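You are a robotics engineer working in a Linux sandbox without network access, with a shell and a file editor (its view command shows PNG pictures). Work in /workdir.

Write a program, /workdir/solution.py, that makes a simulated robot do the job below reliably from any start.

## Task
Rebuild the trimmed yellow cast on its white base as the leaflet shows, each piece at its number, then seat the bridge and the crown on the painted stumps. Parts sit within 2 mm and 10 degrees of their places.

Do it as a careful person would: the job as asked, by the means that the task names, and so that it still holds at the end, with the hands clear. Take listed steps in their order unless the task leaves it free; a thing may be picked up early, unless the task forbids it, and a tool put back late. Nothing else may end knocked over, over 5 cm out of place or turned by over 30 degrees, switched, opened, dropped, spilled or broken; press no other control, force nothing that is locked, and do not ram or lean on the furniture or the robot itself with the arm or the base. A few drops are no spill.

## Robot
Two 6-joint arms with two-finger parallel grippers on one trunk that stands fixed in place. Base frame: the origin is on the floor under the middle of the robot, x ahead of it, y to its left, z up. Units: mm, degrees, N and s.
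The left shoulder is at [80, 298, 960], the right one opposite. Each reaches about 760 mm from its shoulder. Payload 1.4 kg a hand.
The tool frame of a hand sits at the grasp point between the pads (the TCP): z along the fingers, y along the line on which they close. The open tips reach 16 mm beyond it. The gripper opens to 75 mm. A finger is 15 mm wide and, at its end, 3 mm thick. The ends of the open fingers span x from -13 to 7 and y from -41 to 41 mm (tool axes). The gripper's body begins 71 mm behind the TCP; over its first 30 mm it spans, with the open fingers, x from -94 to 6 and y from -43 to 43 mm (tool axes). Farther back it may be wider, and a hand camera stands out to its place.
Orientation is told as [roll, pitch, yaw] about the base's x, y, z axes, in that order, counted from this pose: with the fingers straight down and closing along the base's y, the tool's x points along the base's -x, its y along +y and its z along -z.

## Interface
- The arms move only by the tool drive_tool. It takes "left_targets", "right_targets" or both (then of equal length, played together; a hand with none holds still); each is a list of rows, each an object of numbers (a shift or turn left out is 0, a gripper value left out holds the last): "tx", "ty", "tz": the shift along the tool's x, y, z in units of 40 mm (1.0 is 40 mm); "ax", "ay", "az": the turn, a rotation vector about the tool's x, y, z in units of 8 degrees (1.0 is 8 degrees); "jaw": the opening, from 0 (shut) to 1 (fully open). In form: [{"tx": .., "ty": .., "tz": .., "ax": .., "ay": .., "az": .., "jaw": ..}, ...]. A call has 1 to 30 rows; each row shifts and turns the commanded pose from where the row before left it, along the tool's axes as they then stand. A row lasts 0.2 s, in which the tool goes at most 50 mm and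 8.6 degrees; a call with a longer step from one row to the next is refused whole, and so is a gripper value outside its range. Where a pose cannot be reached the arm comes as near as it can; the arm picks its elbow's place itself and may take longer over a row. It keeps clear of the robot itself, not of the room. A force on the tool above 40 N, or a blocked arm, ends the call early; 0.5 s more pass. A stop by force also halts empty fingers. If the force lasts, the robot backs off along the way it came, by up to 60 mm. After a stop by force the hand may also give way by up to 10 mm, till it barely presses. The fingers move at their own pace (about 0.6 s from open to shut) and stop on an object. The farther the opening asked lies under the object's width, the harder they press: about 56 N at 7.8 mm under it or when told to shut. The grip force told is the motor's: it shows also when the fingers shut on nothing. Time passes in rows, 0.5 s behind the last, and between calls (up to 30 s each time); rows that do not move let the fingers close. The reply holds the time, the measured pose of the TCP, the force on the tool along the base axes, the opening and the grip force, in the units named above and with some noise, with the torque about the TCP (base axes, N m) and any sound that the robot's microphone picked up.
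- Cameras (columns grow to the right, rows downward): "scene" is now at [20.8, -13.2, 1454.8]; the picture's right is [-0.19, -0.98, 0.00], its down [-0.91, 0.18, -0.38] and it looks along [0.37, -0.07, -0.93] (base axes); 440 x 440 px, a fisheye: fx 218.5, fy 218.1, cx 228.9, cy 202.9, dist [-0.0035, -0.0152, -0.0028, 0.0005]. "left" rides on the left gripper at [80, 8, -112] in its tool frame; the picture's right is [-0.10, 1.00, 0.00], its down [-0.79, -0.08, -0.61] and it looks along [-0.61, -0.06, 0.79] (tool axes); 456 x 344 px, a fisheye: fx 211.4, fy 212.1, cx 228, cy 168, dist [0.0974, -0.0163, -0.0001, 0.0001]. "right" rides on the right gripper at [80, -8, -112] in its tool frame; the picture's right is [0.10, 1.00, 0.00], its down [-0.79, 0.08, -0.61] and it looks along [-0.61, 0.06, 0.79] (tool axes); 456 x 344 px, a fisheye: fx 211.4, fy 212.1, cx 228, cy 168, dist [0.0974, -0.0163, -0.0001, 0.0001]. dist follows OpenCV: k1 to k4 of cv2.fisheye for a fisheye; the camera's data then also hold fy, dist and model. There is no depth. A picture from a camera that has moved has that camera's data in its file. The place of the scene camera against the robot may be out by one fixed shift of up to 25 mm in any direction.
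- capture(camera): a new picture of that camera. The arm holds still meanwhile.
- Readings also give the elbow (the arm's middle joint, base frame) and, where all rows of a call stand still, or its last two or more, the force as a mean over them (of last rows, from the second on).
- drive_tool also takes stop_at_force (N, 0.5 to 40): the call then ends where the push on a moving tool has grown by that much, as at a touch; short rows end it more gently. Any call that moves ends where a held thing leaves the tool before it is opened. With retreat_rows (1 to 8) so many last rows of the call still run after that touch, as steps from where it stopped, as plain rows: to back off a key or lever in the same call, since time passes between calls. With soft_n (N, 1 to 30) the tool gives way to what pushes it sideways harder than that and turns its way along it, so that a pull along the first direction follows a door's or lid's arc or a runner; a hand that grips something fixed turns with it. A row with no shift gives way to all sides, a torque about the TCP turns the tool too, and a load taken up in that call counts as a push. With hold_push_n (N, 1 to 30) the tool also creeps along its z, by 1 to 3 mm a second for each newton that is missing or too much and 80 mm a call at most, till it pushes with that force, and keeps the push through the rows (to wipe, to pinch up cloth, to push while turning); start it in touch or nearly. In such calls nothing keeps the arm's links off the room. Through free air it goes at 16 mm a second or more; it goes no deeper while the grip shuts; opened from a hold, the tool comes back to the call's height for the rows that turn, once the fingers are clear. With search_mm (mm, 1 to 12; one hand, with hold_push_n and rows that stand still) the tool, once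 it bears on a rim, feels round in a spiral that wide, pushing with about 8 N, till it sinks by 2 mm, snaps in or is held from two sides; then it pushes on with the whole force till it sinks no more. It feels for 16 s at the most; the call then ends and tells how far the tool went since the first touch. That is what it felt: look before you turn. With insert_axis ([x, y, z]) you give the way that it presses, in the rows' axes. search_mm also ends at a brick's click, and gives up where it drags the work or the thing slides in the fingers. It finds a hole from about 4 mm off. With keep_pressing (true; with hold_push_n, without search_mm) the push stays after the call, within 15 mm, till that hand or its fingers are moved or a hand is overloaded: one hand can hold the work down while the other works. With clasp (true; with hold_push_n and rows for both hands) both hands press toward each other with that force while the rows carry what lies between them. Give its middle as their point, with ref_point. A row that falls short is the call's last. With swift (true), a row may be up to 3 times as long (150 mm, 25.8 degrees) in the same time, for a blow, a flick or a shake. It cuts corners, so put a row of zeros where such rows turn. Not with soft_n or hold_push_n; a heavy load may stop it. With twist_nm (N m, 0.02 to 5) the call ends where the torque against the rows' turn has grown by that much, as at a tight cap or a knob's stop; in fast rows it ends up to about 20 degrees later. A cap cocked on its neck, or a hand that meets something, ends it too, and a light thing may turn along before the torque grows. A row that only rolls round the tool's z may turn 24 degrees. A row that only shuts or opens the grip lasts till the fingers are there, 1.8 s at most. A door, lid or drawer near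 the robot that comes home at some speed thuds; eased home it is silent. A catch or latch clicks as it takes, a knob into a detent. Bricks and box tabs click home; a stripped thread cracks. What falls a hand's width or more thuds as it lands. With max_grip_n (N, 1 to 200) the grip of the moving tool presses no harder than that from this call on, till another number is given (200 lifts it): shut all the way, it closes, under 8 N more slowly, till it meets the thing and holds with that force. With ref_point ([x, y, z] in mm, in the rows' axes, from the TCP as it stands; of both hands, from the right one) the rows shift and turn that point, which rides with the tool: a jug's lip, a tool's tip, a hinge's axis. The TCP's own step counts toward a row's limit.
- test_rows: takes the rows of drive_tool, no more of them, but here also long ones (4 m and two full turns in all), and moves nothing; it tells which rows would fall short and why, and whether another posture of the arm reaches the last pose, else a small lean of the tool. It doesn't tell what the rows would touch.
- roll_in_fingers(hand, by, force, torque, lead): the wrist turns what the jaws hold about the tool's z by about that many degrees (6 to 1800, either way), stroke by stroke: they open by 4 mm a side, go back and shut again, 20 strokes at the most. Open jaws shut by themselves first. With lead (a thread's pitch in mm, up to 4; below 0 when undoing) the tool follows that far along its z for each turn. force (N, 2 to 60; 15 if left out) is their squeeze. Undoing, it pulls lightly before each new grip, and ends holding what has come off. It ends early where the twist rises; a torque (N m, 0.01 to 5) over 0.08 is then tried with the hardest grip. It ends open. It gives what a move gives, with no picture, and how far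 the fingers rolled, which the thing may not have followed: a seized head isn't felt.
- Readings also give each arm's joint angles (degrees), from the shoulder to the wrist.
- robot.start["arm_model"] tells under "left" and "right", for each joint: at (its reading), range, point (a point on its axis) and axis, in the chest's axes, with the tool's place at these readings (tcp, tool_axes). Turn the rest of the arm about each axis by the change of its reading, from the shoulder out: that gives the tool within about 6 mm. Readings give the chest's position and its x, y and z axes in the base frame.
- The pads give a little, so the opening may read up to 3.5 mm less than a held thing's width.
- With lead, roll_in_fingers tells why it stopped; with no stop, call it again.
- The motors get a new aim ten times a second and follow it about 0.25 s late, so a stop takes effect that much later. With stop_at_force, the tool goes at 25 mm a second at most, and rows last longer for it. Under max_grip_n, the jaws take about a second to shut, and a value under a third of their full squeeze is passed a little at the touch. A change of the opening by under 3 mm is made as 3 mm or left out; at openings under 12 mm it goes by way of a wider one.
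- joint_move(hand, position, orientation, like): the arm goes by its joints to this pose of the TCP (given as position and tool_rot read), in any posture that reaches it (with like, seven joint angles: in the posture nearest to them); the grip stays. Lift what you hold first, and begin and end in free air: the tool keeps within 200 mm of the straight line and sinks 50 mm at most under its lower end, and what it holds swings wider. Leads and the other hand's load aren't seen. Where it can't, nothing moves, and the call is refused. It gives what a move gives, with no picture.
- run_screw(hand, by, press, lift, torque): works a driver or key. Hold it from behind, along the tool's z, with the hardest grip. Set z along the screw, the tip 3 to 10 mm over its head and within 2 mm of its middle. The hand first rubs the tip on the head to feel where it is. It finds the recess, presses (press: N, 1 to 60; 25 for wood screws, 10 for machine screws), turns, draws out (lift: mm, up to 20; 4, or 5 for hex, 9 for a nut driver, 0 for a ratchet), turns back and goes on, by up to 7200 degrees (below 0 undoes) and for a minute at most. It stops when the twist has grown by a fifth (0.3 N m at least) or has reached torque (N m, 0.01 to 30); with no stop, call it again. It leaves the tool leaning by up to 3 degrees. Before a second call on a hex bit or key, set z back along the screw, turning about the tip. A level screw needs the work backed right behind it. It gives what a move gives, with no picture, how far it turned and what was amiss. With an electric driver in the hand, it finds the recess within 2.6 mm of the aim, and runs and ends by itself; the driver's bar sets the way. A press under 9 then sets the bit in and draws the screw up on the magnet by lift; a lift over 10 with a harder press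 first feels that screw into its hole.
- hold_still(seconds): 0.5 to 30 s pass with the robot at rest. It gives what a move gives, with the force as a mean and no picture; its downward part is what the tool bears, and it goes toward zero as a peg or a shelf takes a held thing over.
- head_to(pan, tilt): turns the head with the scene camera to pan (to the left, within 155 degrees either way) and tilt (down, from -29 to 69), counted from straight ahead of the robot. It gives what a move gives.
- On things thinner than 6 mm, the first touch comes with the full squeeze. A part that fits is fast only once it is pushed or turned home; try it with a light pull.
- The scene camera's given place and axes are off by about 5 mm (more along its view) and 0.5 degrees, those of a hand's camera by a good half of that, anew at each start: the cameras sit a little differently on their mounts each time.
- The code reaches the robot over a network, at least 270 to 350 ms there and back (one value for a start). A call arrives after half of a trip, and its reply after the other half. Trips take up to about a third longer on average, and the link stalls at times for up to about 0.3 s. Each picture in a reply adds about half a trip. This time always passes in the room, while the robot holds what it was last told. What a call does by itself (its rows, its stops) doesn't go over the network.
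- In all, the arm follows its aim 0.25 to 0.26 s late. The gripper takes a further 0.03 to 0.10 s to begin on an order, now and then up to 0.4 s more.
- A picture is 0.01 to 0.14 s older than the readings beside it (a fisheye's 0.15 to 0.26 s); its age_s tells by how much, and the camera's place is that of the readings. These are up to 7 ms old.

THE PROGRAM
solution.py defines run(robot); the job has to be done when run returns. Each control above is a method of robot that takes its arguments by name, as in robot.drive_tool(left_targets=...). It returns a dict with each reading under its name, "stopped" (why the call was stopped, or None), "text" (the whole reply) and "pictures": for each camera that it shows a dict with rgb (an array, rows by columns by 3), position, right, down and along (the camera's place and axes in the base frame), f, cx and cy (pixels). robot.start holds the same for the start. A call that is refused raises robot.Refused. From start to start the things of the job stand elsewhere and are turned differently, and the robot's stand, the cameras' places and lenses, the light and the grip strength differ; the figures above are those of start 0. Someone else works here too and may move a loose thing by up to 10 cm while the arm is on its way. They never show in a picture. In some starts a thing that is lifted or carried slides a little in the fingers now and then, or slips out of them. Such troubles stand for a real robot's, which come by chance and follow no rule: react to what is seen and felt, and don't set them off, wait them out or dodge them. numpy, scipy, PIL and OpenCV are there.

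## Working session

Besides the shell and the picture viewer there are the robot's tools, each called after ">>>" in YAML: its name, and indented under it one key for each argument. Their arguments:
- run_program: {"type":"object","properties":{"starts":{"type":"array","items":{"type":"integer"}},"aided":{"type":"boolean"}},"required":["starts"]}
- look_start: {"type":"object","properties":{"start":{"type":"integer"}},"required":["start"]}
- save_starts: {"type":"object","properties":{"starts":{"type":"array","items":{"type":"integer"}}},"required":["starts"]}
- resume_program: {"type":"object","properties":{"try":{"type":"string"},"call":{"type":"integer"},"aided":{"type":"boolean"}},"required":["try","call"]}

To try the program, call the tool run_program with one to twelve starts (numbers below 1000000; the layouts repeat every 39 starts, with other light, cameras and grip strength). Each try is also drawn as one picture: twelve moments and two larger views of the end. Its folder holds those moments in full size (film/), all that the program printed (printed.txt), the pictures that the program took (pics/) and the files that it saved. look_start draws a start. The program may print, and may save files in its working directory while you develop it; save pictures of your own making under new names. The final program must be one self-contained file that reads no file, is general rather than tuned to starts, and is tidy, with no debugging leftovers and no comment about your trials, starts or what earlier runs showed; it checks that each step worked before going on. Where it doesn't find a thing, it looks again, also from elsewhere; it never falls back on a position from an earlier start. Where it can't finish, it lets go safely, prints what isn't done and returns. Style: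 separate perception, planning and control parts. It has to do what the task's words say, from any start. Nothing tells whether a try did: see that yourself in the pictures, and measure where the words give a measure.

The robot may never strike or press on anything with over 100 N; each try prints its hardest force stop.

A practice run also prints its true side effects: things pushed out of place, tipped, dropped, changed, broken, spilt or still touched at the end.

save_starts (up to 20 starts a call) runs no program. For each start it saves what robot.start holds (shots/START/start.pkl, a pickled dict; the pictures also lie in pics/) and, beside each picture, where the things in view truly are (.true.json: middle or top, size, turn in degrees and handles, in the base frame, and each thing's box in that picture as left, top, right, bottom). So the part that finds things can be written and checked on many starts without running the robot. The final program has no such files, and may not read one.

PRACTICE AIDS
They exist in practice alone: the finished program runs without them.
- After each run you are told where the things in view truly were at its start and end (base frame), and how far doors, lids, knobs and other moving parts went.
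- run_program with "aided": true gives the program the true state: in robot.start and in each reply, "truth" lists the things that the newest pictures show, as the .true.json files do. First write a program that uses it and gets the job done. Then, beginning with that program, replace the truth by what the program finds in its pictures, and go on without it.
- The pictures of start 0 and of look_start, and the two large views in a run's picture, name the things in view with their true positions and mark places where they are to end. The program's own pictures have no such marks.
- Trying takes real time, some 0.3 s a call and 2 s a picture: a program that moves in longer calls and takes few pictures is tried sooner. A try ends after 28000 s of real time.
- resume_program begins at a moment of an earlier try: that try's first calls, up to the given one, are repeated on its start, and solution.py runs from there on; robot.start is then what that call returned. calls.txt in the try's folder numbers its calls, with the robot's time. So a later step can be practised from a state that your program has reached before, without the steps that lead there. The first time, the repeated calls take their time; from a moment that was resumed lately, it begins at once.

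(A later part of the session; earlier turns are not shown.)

```bash
cd /workdir && ls dev src runs | head -150 && wc -l src/*.py
```

```text
dev:
a.png
arm_data.pkl
arm_fit.py
arm_fit2.py
arm_fit3.py
arm_fit4.py
b.png
base_fit.py
base_mean.npy
base_views.pkl
c.png
cal2.pkl
cal2.py
cal3.py
cam006.pkl
crop.py
ed.py
env.py
ex.py
exp_a.py
exp_b.py
exp_c.py
exp_cal.py
exp_d.py
exp_e.py
exp_f.py
exp_fr.py
exp_one.py
exp_rep.py
exp_run.py
exp_s.py
exp_t.py
fit2.py
fit3.py
fit4.py
fit5.py
fit6.py
fr_an.py
harness.py
init_views.pkl
lib0.py
mk.py
mk.sh
mkset.py
mont.py
o1.txt
o2.txt
p1.pkl
p2.pkl
p4.pkl
p5.pkl
p_crown.pkl
p_die.pkl
pm.py
reach.py
res_a.pkl
res_b.pkl
rs.py
s3.pkl
set.pkl
src_036
src_038
src_040
src_041a
sv.py
t.py
t2.py
t_all.py
t_cal.py
t_cases.py
t_chk.py
t_chk2.py
t_dest.py
t_ex.py
t_facets.py
t_false.py
t_g.py
t_held.py
t_hid.py
t_hv.py
t_id.py
t_near.py
t_ng2.py
t_nogrip.py
t_noway.py
t_opt.py
t_opt2.py
t_p2.py
t_park.py
t_plan.py
t_put.py
t_reach.py
t_rel.py
t_rest.py
t_rests.py
t_riv.py
t_rough.py
t_seat.py
t_send.py
t_send2.py
t_send3.py
t_seq.py
t_set.py
t_setv.py
t_sight.py
t_sights.py
t_slide.py
t_stray.py
t_surv.py
t_track.py
tab.py
tr.py
vis0.py
vs.py
xlib.py
zv.py

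runs:
002_start1
003_start5
004_start5
005_start5
006_start5
007_start10
007_start18
007_start2
008_start10
008_start2
009_start1
009_start16
010_start3
010_start7
011_start5
011_start9
012_start5
013_start5
014_start5
015_start5
016_start5
017_start5
018_start5
019_start5
020_start5
021_start5
021_start7
022_start5
023_start2
023_start5
024_start2
   178 src/00_geometry.py
    83 src/10_kinematics.py
   239 src/20_models.py
   269 src/30_tracking.py
    94 src/35_finding.py
    91 src/40_calibration.py
   295 src/45_survey.py
    72 src/47_following.py
   118 src/50_room.py
    99 src/55_routes.py
   364 src/57_grips.py
   207 src/60_arm.py
   276 src/70_job.py
   388 src/75_handling.py
   153 src/80_run.py
  2926 total
```

```bash
cd /workdir && cat dev/exp_run.py dev/harness.py dev/mk.py && cat src/80_run.py src/75_handling.py
```

```text
def run(robot):
    robot=Proxy(robot); t0=time.process_time()
    try:
        if CK:
            w,=restore(); w.cast_in_doubt=getattr(w,'cast_in_doubt',False)
        else:
            w=Job(robot); w.get_ready(); checkpoint('0',w)
            say([(p.name[:3],round(float(f.score),1),round(lean(f.pose)),'R'*int(f.racked)) for p,f in w.room.loose.items() if f.score<1.05 or lean(f.pose)>1], len(w.room.loose))
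        w.assemble()
        w.leave(); print('DONE')
    except Exception: print(traceback.format_exc()[-400:])
    finally: save_log(); say('cpu',round(time.process_time()-t0),'t',robot.last.get('time'))


import pickle, sys, types, base64, zlib, time, traceback
np.set_printoptions(suppress=True, precision=2, linewidth=200)
PROXY=None; LOG=[]
def get_proxy(): return PROXY
class Proxy:
    def __init__(self, robot):
        global PROXY
        self.r=robot; self.n=0; self.start=robot.start; self.Refused=robot.Refused; PROXY=self; self.last=robot.start
        m=types.ModuleType(__name__); m.__dict__.update(globals()); sys.modules[__name__]=m
    def __reduce__(self): return (get_proxy,())
    def __getattr__(self,name):
        if name.startswith('__'): raise AttributeError(name)
        def call(**k):
            self.n+=1; self.last=getattr(self.r,name)(**k); return self.last
        return call
def checkpoint(name,*state):
    pickle.dump((PROXY.n,pickle.dumps(state)),open('ck_%s.pkl'%name,'wb')); say('CK',name)
def restore():
    n,s=pickle.loads(zlib.decompress(base64.b64decode(CK))); PROXY.n=n; return pickle.loads(s)
def note(**k): LOG.append(dict(k,call=PROXY.n))
def save_log(): pickle.dump(LOG,open('log.pkl','wb'))
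def snap(arm,**k):
    p=arm.look(); note(kind='pic',hand=arm.hand,camera=p.camera,joints=p.joints,tool=arm.tool,opening=arm.opening,**k); return p
def _by_name(name): return [p for p in PARTS if p.name==name][0]
Part.__reduce__=lambda self:(_by_name,(self.name,))

def fmt(c): return (np.asarray(c)*[1,1,1,57.3,57.3,57.3]).round(1)
def say(*a): open('say.txt','a').write(' '.join([str(PROXY.n)]+[re.sub(r' +',' ',str(x)).replace('[ ','[').replace(' ]',']') for x in a])+'\n')
import re
def shot(arm,view,what,parts,**k):
    p=view.picture; note(kind='shot',what=what,hand=arm.hand,rgb=cv2.imencode('.png',np.uint8(np.clip(p.rgb,0,255)))[1],camera=view.camera,opening=arm.opening,tool=arm.tool,joints=arm.joints,parts=parts,focal=p.focal,centre=p.centre,dist=p.distortion,truth=PROXY.last.get('truth'),**k)
TROUBLES=[]
def budget():
    TROUBLES.append(1)
    if len(TROUBLES)>=LIMIT: raise RuntimeError('too many troubles')
LIMIT=9
import sys,glob,base64,zlib,ast,pickle
s=''.join(open(f).read() for f in sorted(glob.glob('/workdir/src/*.py')))
if len(sys.argv)>1: s+=open('/workdir/dev/harness.py').read()
else: s=''.join(l for l in s.splitlines(True) if not l.rstrip().endswith('#DEV'))
ck=None
for a in sys.argv[1:]:
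    if a.endswith('.pkl'):
        b=open(a,'rb').read(); ck=base64.b64encode(zlib.compress(b)).decode(); print('resume at call',pickle.loads(b)[0])
    else: s+='\n'+open(a).read()
if len(sys.argv)>1: s+='\nCK=%r\n'%ck
ast.parse(s); open('/workdir/solution.py','w').write(s); print(s.count('\n'),'lines')


# ======================================================================================
# The job.
# ======================================================================================

class Job(Handler):
    def recover(self, trouble):
        """Draws the working hand clear after a step that went wrong, with its part if it still has it."""
        print("Trouble:", trouble)
        say(); budget() #DEV
        arm, hold = self.active, self.hold
        if arm is not None:
            arm.reset_command()
            if hold is not None and arm.opening < hold.opening - 3.5:
                self.hold = None
                self.room.lose(hold.part, arm.tool[:3, 3])
            if self.hold is None and 3 < arm.opening < 45 and arm.jaw == 0:
                arm.set_fingers(arm.opening + 1.7, 4)
                arm.set_fingers(arm.opening + RELEASE_PLAY)
            lowest = apply(arm.tool, PAD_CORNERS if self.hold is None else hold.load)[:, 2].min()
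            over_cast = self.room.from_rim(arm.tool[:3, 3]) < 25
            floor, self.cast_in_doubt = BENCH + (BASE_HEIGHT + 33 if over_cast else 48), self.cast_in_doubt or over_cast
            if lowest < floor - 3:
                arm.rise(floor - lowest)
        if isinstance(trouble, BaseMoved):
            self.find_cast()
            self.room.map_heights()

    def persist(self, step, rounds, failure):
        """Takes a step until it works, drawing clear after each trouble."""
        trouble = None
        for _ in range(rounds):
            try:
                if trouble is not None:
                    self.recover(trouble)
                return step(trouble)
            except Hopeless:
                raise
            except (Trouble, self.robot.Refused) as error:
                trouble = error
        raise Hopeless("%s (%s)" % (failure, trouble))

    def get_ready(self):
        """Finds the base and the leaflet, calibrates the arms and finds the parts."""
        def find_base_and_arms(_):
            if self.active is not None:
                self.park(self.active)
            self.overview()
            self.calibrate()

        def find_parts(_):
            self.survey()
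            self.find_parts()

        self.persist(find_base_and_arms, 4, "the base is not found")
        self.persist(find_parts, 3, "the bench cannot be surveyed")

    def planner(self, part, shunned=(), give=0.0):
        return Planner(part, self.room, [arm.calibration for arm in self.arms], shunned, give)

    def place(self, part):
        """Takes a part to its seat, changing the grip on the way or beginning again as often as need be.

        It is left for later if one of the parts before it turns out to be missing.
        """
        shunned, give, released = [], 0.0, False

        def attempt(trouble):
            nonlocal give, released
            if isinstance(trouble, NoGrip):
                give = min(give + 0.7, 2.8)
                if self.hold is None and part in self.room.loose:
                    self.look_around(self.room.loose[part].middle)
            stuck = isinstance(trouble, Stuck)
            for _ in range(7):
                if released:
                    self.check_seat(part)
                    released = False
                    if part not in self.room.seated:
                        raise Trouble("the %s does not sit right" % part.name)
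                elif self.cast_in_doubt and self.hold is None:
                    self.review()
                if self.hold is None and self.missing()[:1] != [part]:
                    return
                find = None if self.hold else self.room.loose.get(part) or self.seek(part)
                planner = self.planner(part, shunned, give)
                if find:
                    index, grip = planner.first_grip(find)
                    shunned.append((index, grip.poses))
                    self.pick(find, self.arms[index], grip)
                hold = self.hold
                stage = planner.destination(self.arms.index(hold.arm), hold.square_pose, hold.opening + 1, hold.arm.tool[:3, 3],
                                            hold.grip.rough or (stuck and not find), hold.find.pose[2, :3] if hold.grip.rough else None)
                if stage is None:
                    self.insert()
                    released = True
                else:
                    self.put_down(stage)
            raise Trouble("no grip on the %s has led to its seat" % part.name)

        self.persist(attempt, 14, "the %s is not seated" % part.name)

    def missing(self):
        return [part for part in PARTS if part not in self.room.seated]

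    def review(self, _=None):
        """Looks over the cast from up to three sides, and checks anew the parts that are in doubt."""
        room = self.room
        for group in ((PIECES[1], PIECES[0], PIECES[2], BRIDGE), (PIECES[3], PIECES[4]), (PIECES[5], PIECES[6], CROWN)):
            parts = set_in_order(set(group) & set(room.seated))
            view = self.side_view(group[0]) if parts else None
            for part in parts:
                offset, score = fit_seated([view], room.base, part, room.seated)
                say('review', part.name[:5], fmt(to_twist(offset))[2], round(score, 2)) if not sits_right(offset, score) else 0 #DEV
                if not sits_right(offset, score):
                    self.check_seat(part)
        self.cast_in_doubt = False

    def assemble(self):
        """Seats the parts in their order, and looks over the cast when its pieces are in and when all is."""
        for _ in range(3 * len(PARTS)):
            part = self.missing()[0]
            self.place(part)
            checkpoint(str(PARTS.index(part) + 1), self) if part in self.room.seated else 0 #DEV
            if not self.missing() or (part in PIECES and self.missing()[0] not in PIECES):
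                self.persist(self.review, 3, "the cast cannot be looked over")
            if not self.missing():
                return
        raise Hopeless("the parts do not stay in place")

    def leave(self, _=None):
        """Puts down what is still held, and parks the arm."""
        if self.hold is not None:
            hold, planner = self.hold, self.planner(self.hold.part, give=2.8)
            self.put_down(planner.resting_place(self.arms.index(hold.arm), hold.square_pose, hold.opening + 1))
        if self.active is not None:
            self.park(self.active)


def run(robot):
    job = Job(robot)
    try:
        job.get_ready()
        job.assemble()
    except Hopeless as trouble:
        print("Given up:", trouble)
    try:
        job.persist(job.leave, 3, "the arm cannot be parked")
    except Hopeless as trouble:
        print("Given up:", trouble)
    missing = [part.name for part in job.missing()]
    print("Not in place: " + ", ".join(missing) if missing else "The cast is rebuilt, with the bridge and the crown on it.")


# ======================================================================================
# Control: picking parts up, putting them down and seating them.
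# ======================================================================================

@dataclass
class Hold:
    """A part in a hand: the grip that was meant, its pose in the tool's frame, and the opening that was read on it."""
    arm: Arm
    find: Find
    grip: Grips
    pose: np.ndarray
    opening: float
    doubt: float

    @property
    def part(self):
        return self.find.part

    @property
    def square_pose(self):
        return squared(self.pose, self.grip.poses)

    @property
    def load(self):
        return apply(self.pose, self.part.hull)

    @property
    def foot(self):
        """The middle of the part's lower end, in the tool's frame."""
        return apply(self.pose, (0, 0, -self.part.foot))

    def tool_for(self, pose):
        return pose @ inverse(self.pose)


class Aim:
    """How far a held part's foot may truly be from where it is seen, given where it came to bear.

    Places are in the seat's frame, with z the height over being home. The sight of the foot errs
    mostly along the line of sight, and a little to the near side; a landing beside the hole tells
    by how much. Now and then the part has also slid unseen.
    """

    def __init__(self, part, sight, doubt):
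        self.entry, self.window = part.entry, 1.0 if part.foot else 0.75
        random, count = np.random.default_rng(0), 12000
        errors = random.normal(size=(count, 1)) * doubt * sight + random.normal(size=(count, 3)) * (0.5, 0.5, 0.4)
        kind = random.random((count, 1))
        slides = random.normal((0, 0, -1.5), (1.2, 0.6, 2.0), (count, 3))
        self.errors = 1.3 * sight + errors * np.where(kind < 0.2, 2.0, 1.0) + slides * (kind > 0.9)
        self.belief = np.ones(count) / count
        self.lead = np.zeros(2)

    @property
    def place(self):
        """Where the foot had best be seen as it meets the hole."""
        marks = np.arange(-6, 6.1, 0.2)
        chances = ndimage.gaussian_filter(np.histogram2d(*-self.errors[:, :2].T, marks, weights=self.belief)[0], 3)
        cell = np.unravel_index(chances.argmax(), chances.shape)
        return np.r_[marks[list(cell)] + 0.1, self.entry - self.belief @ self.errors[:, 2]]

    def weigh(self, seen):
        """The belief after the foot was seen to bear somewhere."""
        true = seen + self.errors
        over = np.exp(-(np.linalg.norm(true[:, :2], axis=1) / (self.window + 0.15)) ** 4)
        height = true[:, 2] - self.entry
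        on_top = np.exp(-0.5 * (height / 0.5) ** 2) / 1.25
        sunk = ((height < 0) & (true[:, 2] > -0.8)) / (self.entry + 0.8)
        belief = self.belief * (over * (0.75 * sunk + 0.25 * on_top) + (1 - over) * (0.8 * on_top + 0.02 * sunk)
                                + 0.02 * (height > 0) + 1e-4)
        return belief / belief.sum()

    def height(self, seen):
        """How high over its home the part likely is."""
        return seen[2] + self.weigh(seen) @ self.errors[:, 2]

    def well_in(self, seen):
        """Whether the part is likely so far in that it can be let go."""
        true = seen + self.errors
        return self.weigh(seen) @ ((np.linalg.norm(true[:, :2], axis=1) < self.window + 0.8) & (true[:, 2] < 0.65 * self.entry)) > 0.65

    def missed(self, seen, aimed):
        self.lead = np.clip(0.8 * self.lead + 0.3 * np.clip(aimed[:2] - seen[:2], -2, 2), -2, 2)
        self.belief = self.weigh(seen)


class Handler(Workplace):
    GRIP_FORCE = 25.0

    def __init__(self, robot):
        super().__init__(robot)
        self.hold = None
        self.cast_in_doubt = False

    def clear_view(self, arm, find, older=None):
        """A view of a loose part. Where something may be in the way, an older view serves, or else one from higher up."""
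        for _ in range(3 * (find.floor is not None)):
            eye = arm.calibration.camera(arm.joints)[:3, 3]
            if self.room.hidden(lowest_seen(find.part, find.pose, find.floor), eye, find.part) < 3:
                break
            if older is not None:
                return older
            arm.rise(15)
        return replace(self.view(arm, find.part), shaded=True)

    def sight(self, view, find, across, up, yaw=2.0, toppled=False):
        """Fits a loose part that may be off by those spreads, or even have toppled, to a view.

        Returns its find, and its pose as this very view has it.
        """
        if find.floor is None:
            base = self.base_in(view, self.room.base, (find.part.shape, find.pose), 3.5)
            return find, base @ inverse(self.room.base) @ find.pose
        view = self.with_cast(view)
        options = []
        for reach in (0, 3 + 2 * across, 18):
            patch = Patch(find.seen_in(view), find.part.material, middle_of(np.vstack(find.lumps())), reach)
< truncated lines 334-342 >
...] = seen
        return seen, turned_to(fit.pose, seen.pose, find.part.middle)

    def feel_floor(self, arm, find, tool, width):
        """Touches down beside a part with the open fingers, if there is room, to learn the height of what bears it."""
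        if find.floor is None:
            return None
        drop = tip_heights(tool, width) - find.floor
        tool = lifted(tool, -drop)
        body, tips = self.room.clearance(lifted(tool, 4), width + PICK_PLAY, find.part)
        roomy = body > 11 and tips > 1 and arm.kinematics.margin(arm.calibration.joints_for(tool)) > 2
        if not ((roomy or drop < 3) and arm.lower(tool)):
            return None
        off = tip_heights(arm.tool, width) - find.floor + 0.3
        if off > 8:
            self.room.lose(find.part, find.middle)
            raise Trouble("the fingers do not get down beside the %s" % find.part.name)
        return off

    def pick(self, find, arm, grip):
        """Takes a part with a grip and lifts it clear."""
        part, tool = find.part, find.pose @ grip.poses
        rise = hover_rise(tool, part, find.pose)
        arm.jaw = (grip.widths + PICK_PLAY) / FULL_OPENING
        self.travel(arm, arm.calibration.joints_for(lifted(tool, rise)))
        arm.reset_command()
        view = self.clear_view(arm, find)
        planned, (find, pose) = find, self.sight(view, find, 5, 2.5, 5.0)
        if np.any(np.greater(separation(planned.pose, find.pose), (12, 15))):
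            raise Trouble("the %s has been moved" % part.name)

        def goal():
            tool = pose @ grip.poses
            tool = turned_to(tool, arm.tool, PAD_MIDDLE) if separation(tool, arm.tool)[1] < 3.5 else tool
            return tool if find.floor is None else lifted(tool, max(0, find.floor + 0.6 - tip_heights(tool, grip.widths)))

        for _ in range(3):
            arm.slide(lifted(goal(), rise - 10))
            view = self.clear_view(arm, find, view)
            _, pose = self.sight(view, find, 2.5, 2.0)
            if np.linalg.norm(arm.miss(goal(), PAD_MIDDLE)[:2]) < 3:
                break
        off = self.feel_floor(arm, find, goal(), grip.widths)
        if off is not None:
            find = find.on_floor(find.floor + off, pose, view.camera[:3, 3])
            view = self.clear_view(arm, find, view)
            find, pose = self.sight(view, find, 3, 0.5)
        arm.slide(goal(), 5)
        closing = unit(arm.tool[:3, 1] * [1, 1, 0])
        axes = np.array([closing, np.cross(closing, (0, 0, 1)), (0, 0, 1)])
        allowed = np.array([2.0, 1.4, 1.2] if part in PIECES and lean(find.pose) < 1 else [2.0, 1.2, 0.8])
        for tries in range(9):
            view = self.clear_view(arm, find, view)
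            _, pose = self.sight(view, find, *((2.5, 2.0) if off is None else (1.5, 0.6)))
            miss = arm.miss(goal(), PAD_MIDDLE)
            excess = np.abs(axes @ miss[:3] / allowed).max()
            if excess < 1 + 0.15 * tries or tries == 8:
                break
            arm.nudge(miss, PAD_MIDDLE, (1, 1, 1.5, 0.25, 0.25, 0.25))
        if excess > 2.2:
            raise Trouble("the fingers do not get to the %s" % part.name)
        before = arm.tool #DEV
        arm.set_fingers(0, 7, max_grip_n=self.GRIP_FORCE)
        say('pick', part.name, arm.hand, 'tilt', round(np.degrees(np.arcsin(tool[2, 0]))), 'off', off and round(off, 1), 'tries', tries, (axes@miss[:3]).round(1), 'w', round(grip.widths, 1), arm.opening, 'sc %.2f' % find.score, 'sank', fmt(change_between(before, arm.tool))[:3]) #DEV
        self.room.lose(part, find.middle)
        self.cast_in_doubt |= find.floor is None or find.floor > BENCH + 40
        if not (2 if grip.rough else grip.widths - 4) < arm.opening < grip.widths + (4 if grip.rough else 1.5):
            raise Trouble("the fingers do not hold the %s as meant" % part.name)
        self.hold = Hold(arm, find, grip, squared(inverse(arm.tool) @ pose, grip.poses), arm.opening, 2.5 if off is None else 1.2)
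        arm.rise(13, 4)
        arm.rise(24 - 10 * (not find.racked))
        self.hold.pose = self.watch_hold(self.view(arm))

    def watch_hold(self, view, cast=None):
        """Checks the held part in a view. Returns its pose in the tool's frame."""
        hold = self.hold
        if hold.arm.opening < hold.opening - 3.5:
            raise Trouble("the %s has left the fingers" % hold.part.name)
        if hold.grip.rough:
            return hold.pose
        bodies = [] if cast is None else [(cast_shape(tuple(self.room.seated)), cast)]
        local = in_frame(replace(view, shaded=True), hold.arm.tool, bodies)
        fit, score, slid = track_held(local, hold.part, hold.pose, -hold.arm.tool[2, :3])
        shot(hold.arm, view, 'held', [(hold.part, hold.arm.tool @ fit.pose)], cast=cast, seated=list(self.room.seated), score=score, support=fit.support, held=hold.pose, d=change_between(hold.pose, fit.pose)) #DEV
        if slid:
            say('slid', fmt(change_between(hold.pose, fit.pose))) #DEV
            hold.pose, hold.doubt = fit.pose, 2.5
        return fit.pose

    def let_go(self, play):
        """Eases the grip off so that nothing is flung, opens the fingers by some play, and draws them up."""
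        hold, self.hold = self.hold, None
        hold.arm.relax()
        hold.arm.set_fingers(0, 5, max_grip_n=2)
        note(kind='eased', was=hold.opening, now=hold.arm.opening, force=hold.arm.reply[hold.arm.hand + '_grip_force']) #DEV
        hold.arm.set_fingers(hold.opening + 2.5, 4)
        hold.arm.set_fingers(hold.opening + 1 + play, max_grip_n=self.GRIP_FORCE)
        hold.arm.rise(hover_rise(hold.arm.tool, hold.part, hold.arm.tool @ hold.pose))

    def put_down(self, pose):
        """Sets the held part on the bench at a pose, and takes the hand's weight off it before letting go."""
        hold, arm = self.hold, self.hold.arm
        rest, pose = pose, poised(hold.part, pose)
        self.travel(arm, arm.calibration.joints_for(lifted(hold.tool_for(pose), 28)), hold.load)
        arm.reset_command()
        self.watch_hold(self.view(arm))
        hold.pose = hold.square_pose
        arm.slide(lifted(hold.tool_for(pose), 7))
        if not arm.lower(hold.tool_for(shift(*(arm.tool @ hold.pose - pose)[:2, 3], 0) @ pose)):
            raise Trouble("the %s does not meet the bench" % hold.part.name)
        point = hold.load[apply(arm.tool, hold.load)[:, 2].argmin()]
        free = lifted(turned_to(arm.tool, hold.tool_for(pose), point), 1.3)
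        for tries in range(6):
            miss = arm.miss(free, point)
            if abs(miss[2]) < 0.9 + 0.1 * tries and np.linalg.norm(miss[3:5]) < 0.6 + 0.1 * tries:
                break
            arm.nudge(miss, point, (0.1, 0.1, 1, 1, 1, 0.1))
        find = Find(hold.part, rest).moved_to(arm.tool @ hold.pose)
        say('put', round(lean(pose)), tries, fmt(change_between(pose, arm.tool @ hold.pose)), miss[2].round(1)) #DEV
        self.let_go(PICK_PLAY - 2)
        if hold.grip.rough:
            return self.room.lose(find.part, find.middle)
        self.room.loose[find.part] = find
        self.room.map_heights()
        self.sight(self.clear_view(arm, find), find, 3, 2.5, 5.0, toppled=True)

    def base_in(self, view, guess, body, play):
        """The base's pose as a view has it, in which one more body may hide it."""
        fit = follow_base(in_frame(view, np.eye(4), [body]), guess, self.room.seated, play)
        note(kind='base', support=fit.support, evidence=fit.evidence, d=change_between(guess, fit.pose)) #DEV
        if fit.support < 0.5:
            shot(self.active, view, 'lost', [], cast=guess, seated=list(self.room.seated), support=fit.support) #DEV
            raise BaseMoved("the base is not where it was")
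        return fit.pose

    def watch_seat(self, base, play=2.5):
        """Looks at the held part and the base. Returns the base's pose as this view has it, and the part's in the tool."""
        hold, view = self.hold, self.view(self.hold.arm)
        base = self.base_in(view, base, (hold.part.shape, hold.arm.tool @ hold.pose), play)
        return base, self.watch_hold(view, base)

    def approach_seat(self, beside):
        """Brings the held part to just over a place beside its seat. Returns what watch_seat does."""
        hold, arm, part = self.hold, self.hold.arm, self.hold.part
        hover = Planner.SEAT_HOVER + part.foot - part.seat[2, 3]
        over = self.room.base @ part.seat @ shift(*beside, hover)
        self.travel(arm, arm.calibration.joints_for(hold.tool_for(over)), hold.load)
        arm.reset_command()
        base, held = self.watch_seat(self.room.base, 4.0)
        if separation(base, self.room.base)[0] > 6:
            self.room.base = shift(*base[:2, 3], BENCH + BASE_HEIGHT) @ turn("z", heading(base))
        for height in (part.entry + 13, part.entry + 4):
            for _ in range(3):
                before, goal = hold.pose, part.seat @ shift(*beside, height)
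                arm.slide(base @ goal @ inverse(held), 6)
                base, held = self.watch_seat(base)
                miss = arm.miss(base @ goal @ inverse(held), hold.foot)
                if np.linalg.norm(miss[:2]) < 3 and np.linalg.norm(miss[3:]) < 2.5 and hold.pose is before:
                    break
        return base, held

    def insert(self):
        """Touches the held part down beside its seat, pecks it in and presses it home."""
        hold, arm, part = self.hold, self.hold.arm, self.hold.part
        beside = landing_beside(part, self.room.seated)
        base, held = self.approach_seat(beside)

        def seen():
            return apply(inverse(base @ part.seat) @ arm.tool @ held, (0, 0, -part.foot)) + [0, 0, part.foot]

        sight = unit((inverse(base @ part.seat) @ arm.tool)[:3, :3] @ (hold.foot - arm.calibration.mount[:3, 3]))
        aim, aimed, bearing, pose = Aim(part, sight, hold.doubt), np.r_[beside, part.entry], False, hold.pose
        line = '' #DEV
        first = base
        for _ in range(12):
            if np.any(np.greater(separation(first, base), 5)):
                break
            arm.peck(arm.miss(base @ part.seat @ shift(*aimed + [*aim.lead, 0]) @ inverse(held), hold.foot), hold.foot, bearing)
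            base, held = self.watch_seat(base)
            if hold.pose is not pose:
                aim, pose = Aim(part, sight, hold.doubt), hold.pose
            bearing = True
            line += ' %s' % seen().round(1) #DEV
            if aim.height(seen()) < part.entry - 1.0:
                for force in (6, 11, 16):
                    before = seen()[2]
                    arm.press(force, hold.foot)
                    base, held = self.watch_seat(base)
                    line += ' P%s' % seen().round(1) #DEV
                    if force > 6 and (aim.height(seen()) < 0.8 or before - seen()[2] < 0.4):
                        break
                if aim.well_in(seen()):
                    say('in', line, 'aim', aim.place.round(1), 'h %.1f' % aim.height(seen()), fmt(to_twist(inverse(base @ part.seat) @ arm.tool @ held))[3:]) #DEV
                    return self.let_go(RELEASE_PLAY - 1)
                aim.missed(seen(), seen())
                arm.relax()
                arm.rise(aim.place[2] + 3 - seen()[2], 4)
                base, held = self.watch_seat(base)
                bearing = False
            else:
                aim.missed(seen(), aimed)
            aimed = aim.place
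        say('out', line) #DEV
        raise Stuck("the %s does not go in" % part.name)

    def side_view(self, part, others=()):
        """A near, low view of a part's seat, from another side than the other views."""
        seat = self.room.base @ part.seat
        point = apply(seat, (0, 0, 4))
        sides = [unit(view.camera[:3, 3] - point) for view in others]
        view = self.close_view(point, lambda d: 2 * np.abs(d[..., 2] - 0.5) + 0.7 * np.maximum(0.7 + d @ seat[:3, 1], 0)
                               + 3 * np.maximum(-0.55 - d @ seat[:3, 0], 0) * (part in PIECES[1:])
                               + sum(2 * np.maximum(d @ side - 0.5, 0) for side in sides))
        if view is None:
            raise Trouble("no arm can look at the seat of the %s" % part.name)
        return view

    def push_home(self, part):
        """Presses on top of a part in its seat with the shut fingers."""
        room, corners = self.room, part.shape.corners
        top = np.r_[0, 0, corners[np.linalg.norm(corners[:, :2], axis=1) < 6, 2].max()]
        tools = upright_tool(*(a.ravel() for a in np.meshgrid(np.arange(0, 360, 15), np.arange(-40, 21, 8))))
        points = np.c_[np.clip(-40 * tools[:, 2, 0], -5, 6), np.zeros(len(tools)), np.full(len(tools), 16.0)]
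        tools[:, :3, 3] = apply(room.base @ part.seat, top) - np.einsum("nij,nj->ni", tools[:, :3, :3], points)
        costs = reach_costs([arm.calibration for arm in self.arms], tools, (0, 25)) + 2 * (1 + tools[:, 2, 2])
        add_crowding(room, part, costs, tools, np.zeros(len(tools)), -0.5, 2.5)
        index, best = np.unravel_index(costs.argmin(), costs.shape)
        if not np.isfinite(costs[index, best]):
            raise Trouble("no hand can press on the %s" % part.name)
        arm, tool, base = self.arms[index], inverse(room.base) @ tools[best], room.base
        arm.jaw = 0.0
        self.travel(arm, arm.calibration.joints_for(lifted(base @ tool, 25)))
        arm.reset_command()
        for height in (12, 7):
            base = follow_base(self.view(arm), base, set_in_order(room.seated + [part]), 3).pose
            arm.slide(lifted(base @ tool, height))
        if arm.lower(base @ tool):
            arm.press(12, points[best], 0.6)
            arm.relax()
        arm.rise(25)

    def check_seat(self, part):
        """Makes sure that a part sits right, pressing it home if it is high; else it counts as loose again."""
        room, views, pushes = self.room, [], 0
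        while True:
            views.append(self.side_view(part, views))
            offset, score = fit_seated(views, room.base, part, room.seated)
            shot(self.active, views[-1], 'check', [(part, room.base @ part.seat @ offset)], cast=room.base, seated=list(room.seated), score=score, d=to_twist(offset)) #DEV
            say('check', fmt(to_twist(offset))[2:], round(score, 2)) #DEV
            if sits_right(offset, score) or (pushes and sits_right(offset, score, 1.8, least=0.75)):
                room.seated = set_in_order(room.seated + [part])
                return
            if len(views) > 1:
                if not sits_right(offset, score, part.entry - 1, 15, 0.68) or pushes == 2:
                    break
                self.push_home(part)
                views, pushes = [], pushes + 1
        room.seated = [other for other in room.seated if other is not part]
        room.lose(part, (room.base @ part.seat)[:3, 3])
        if sits_right(offset, score, np.inf, 180):
            room.loose[part] = Find(part, room.base @ part.seat @ offset, floor=None)
```

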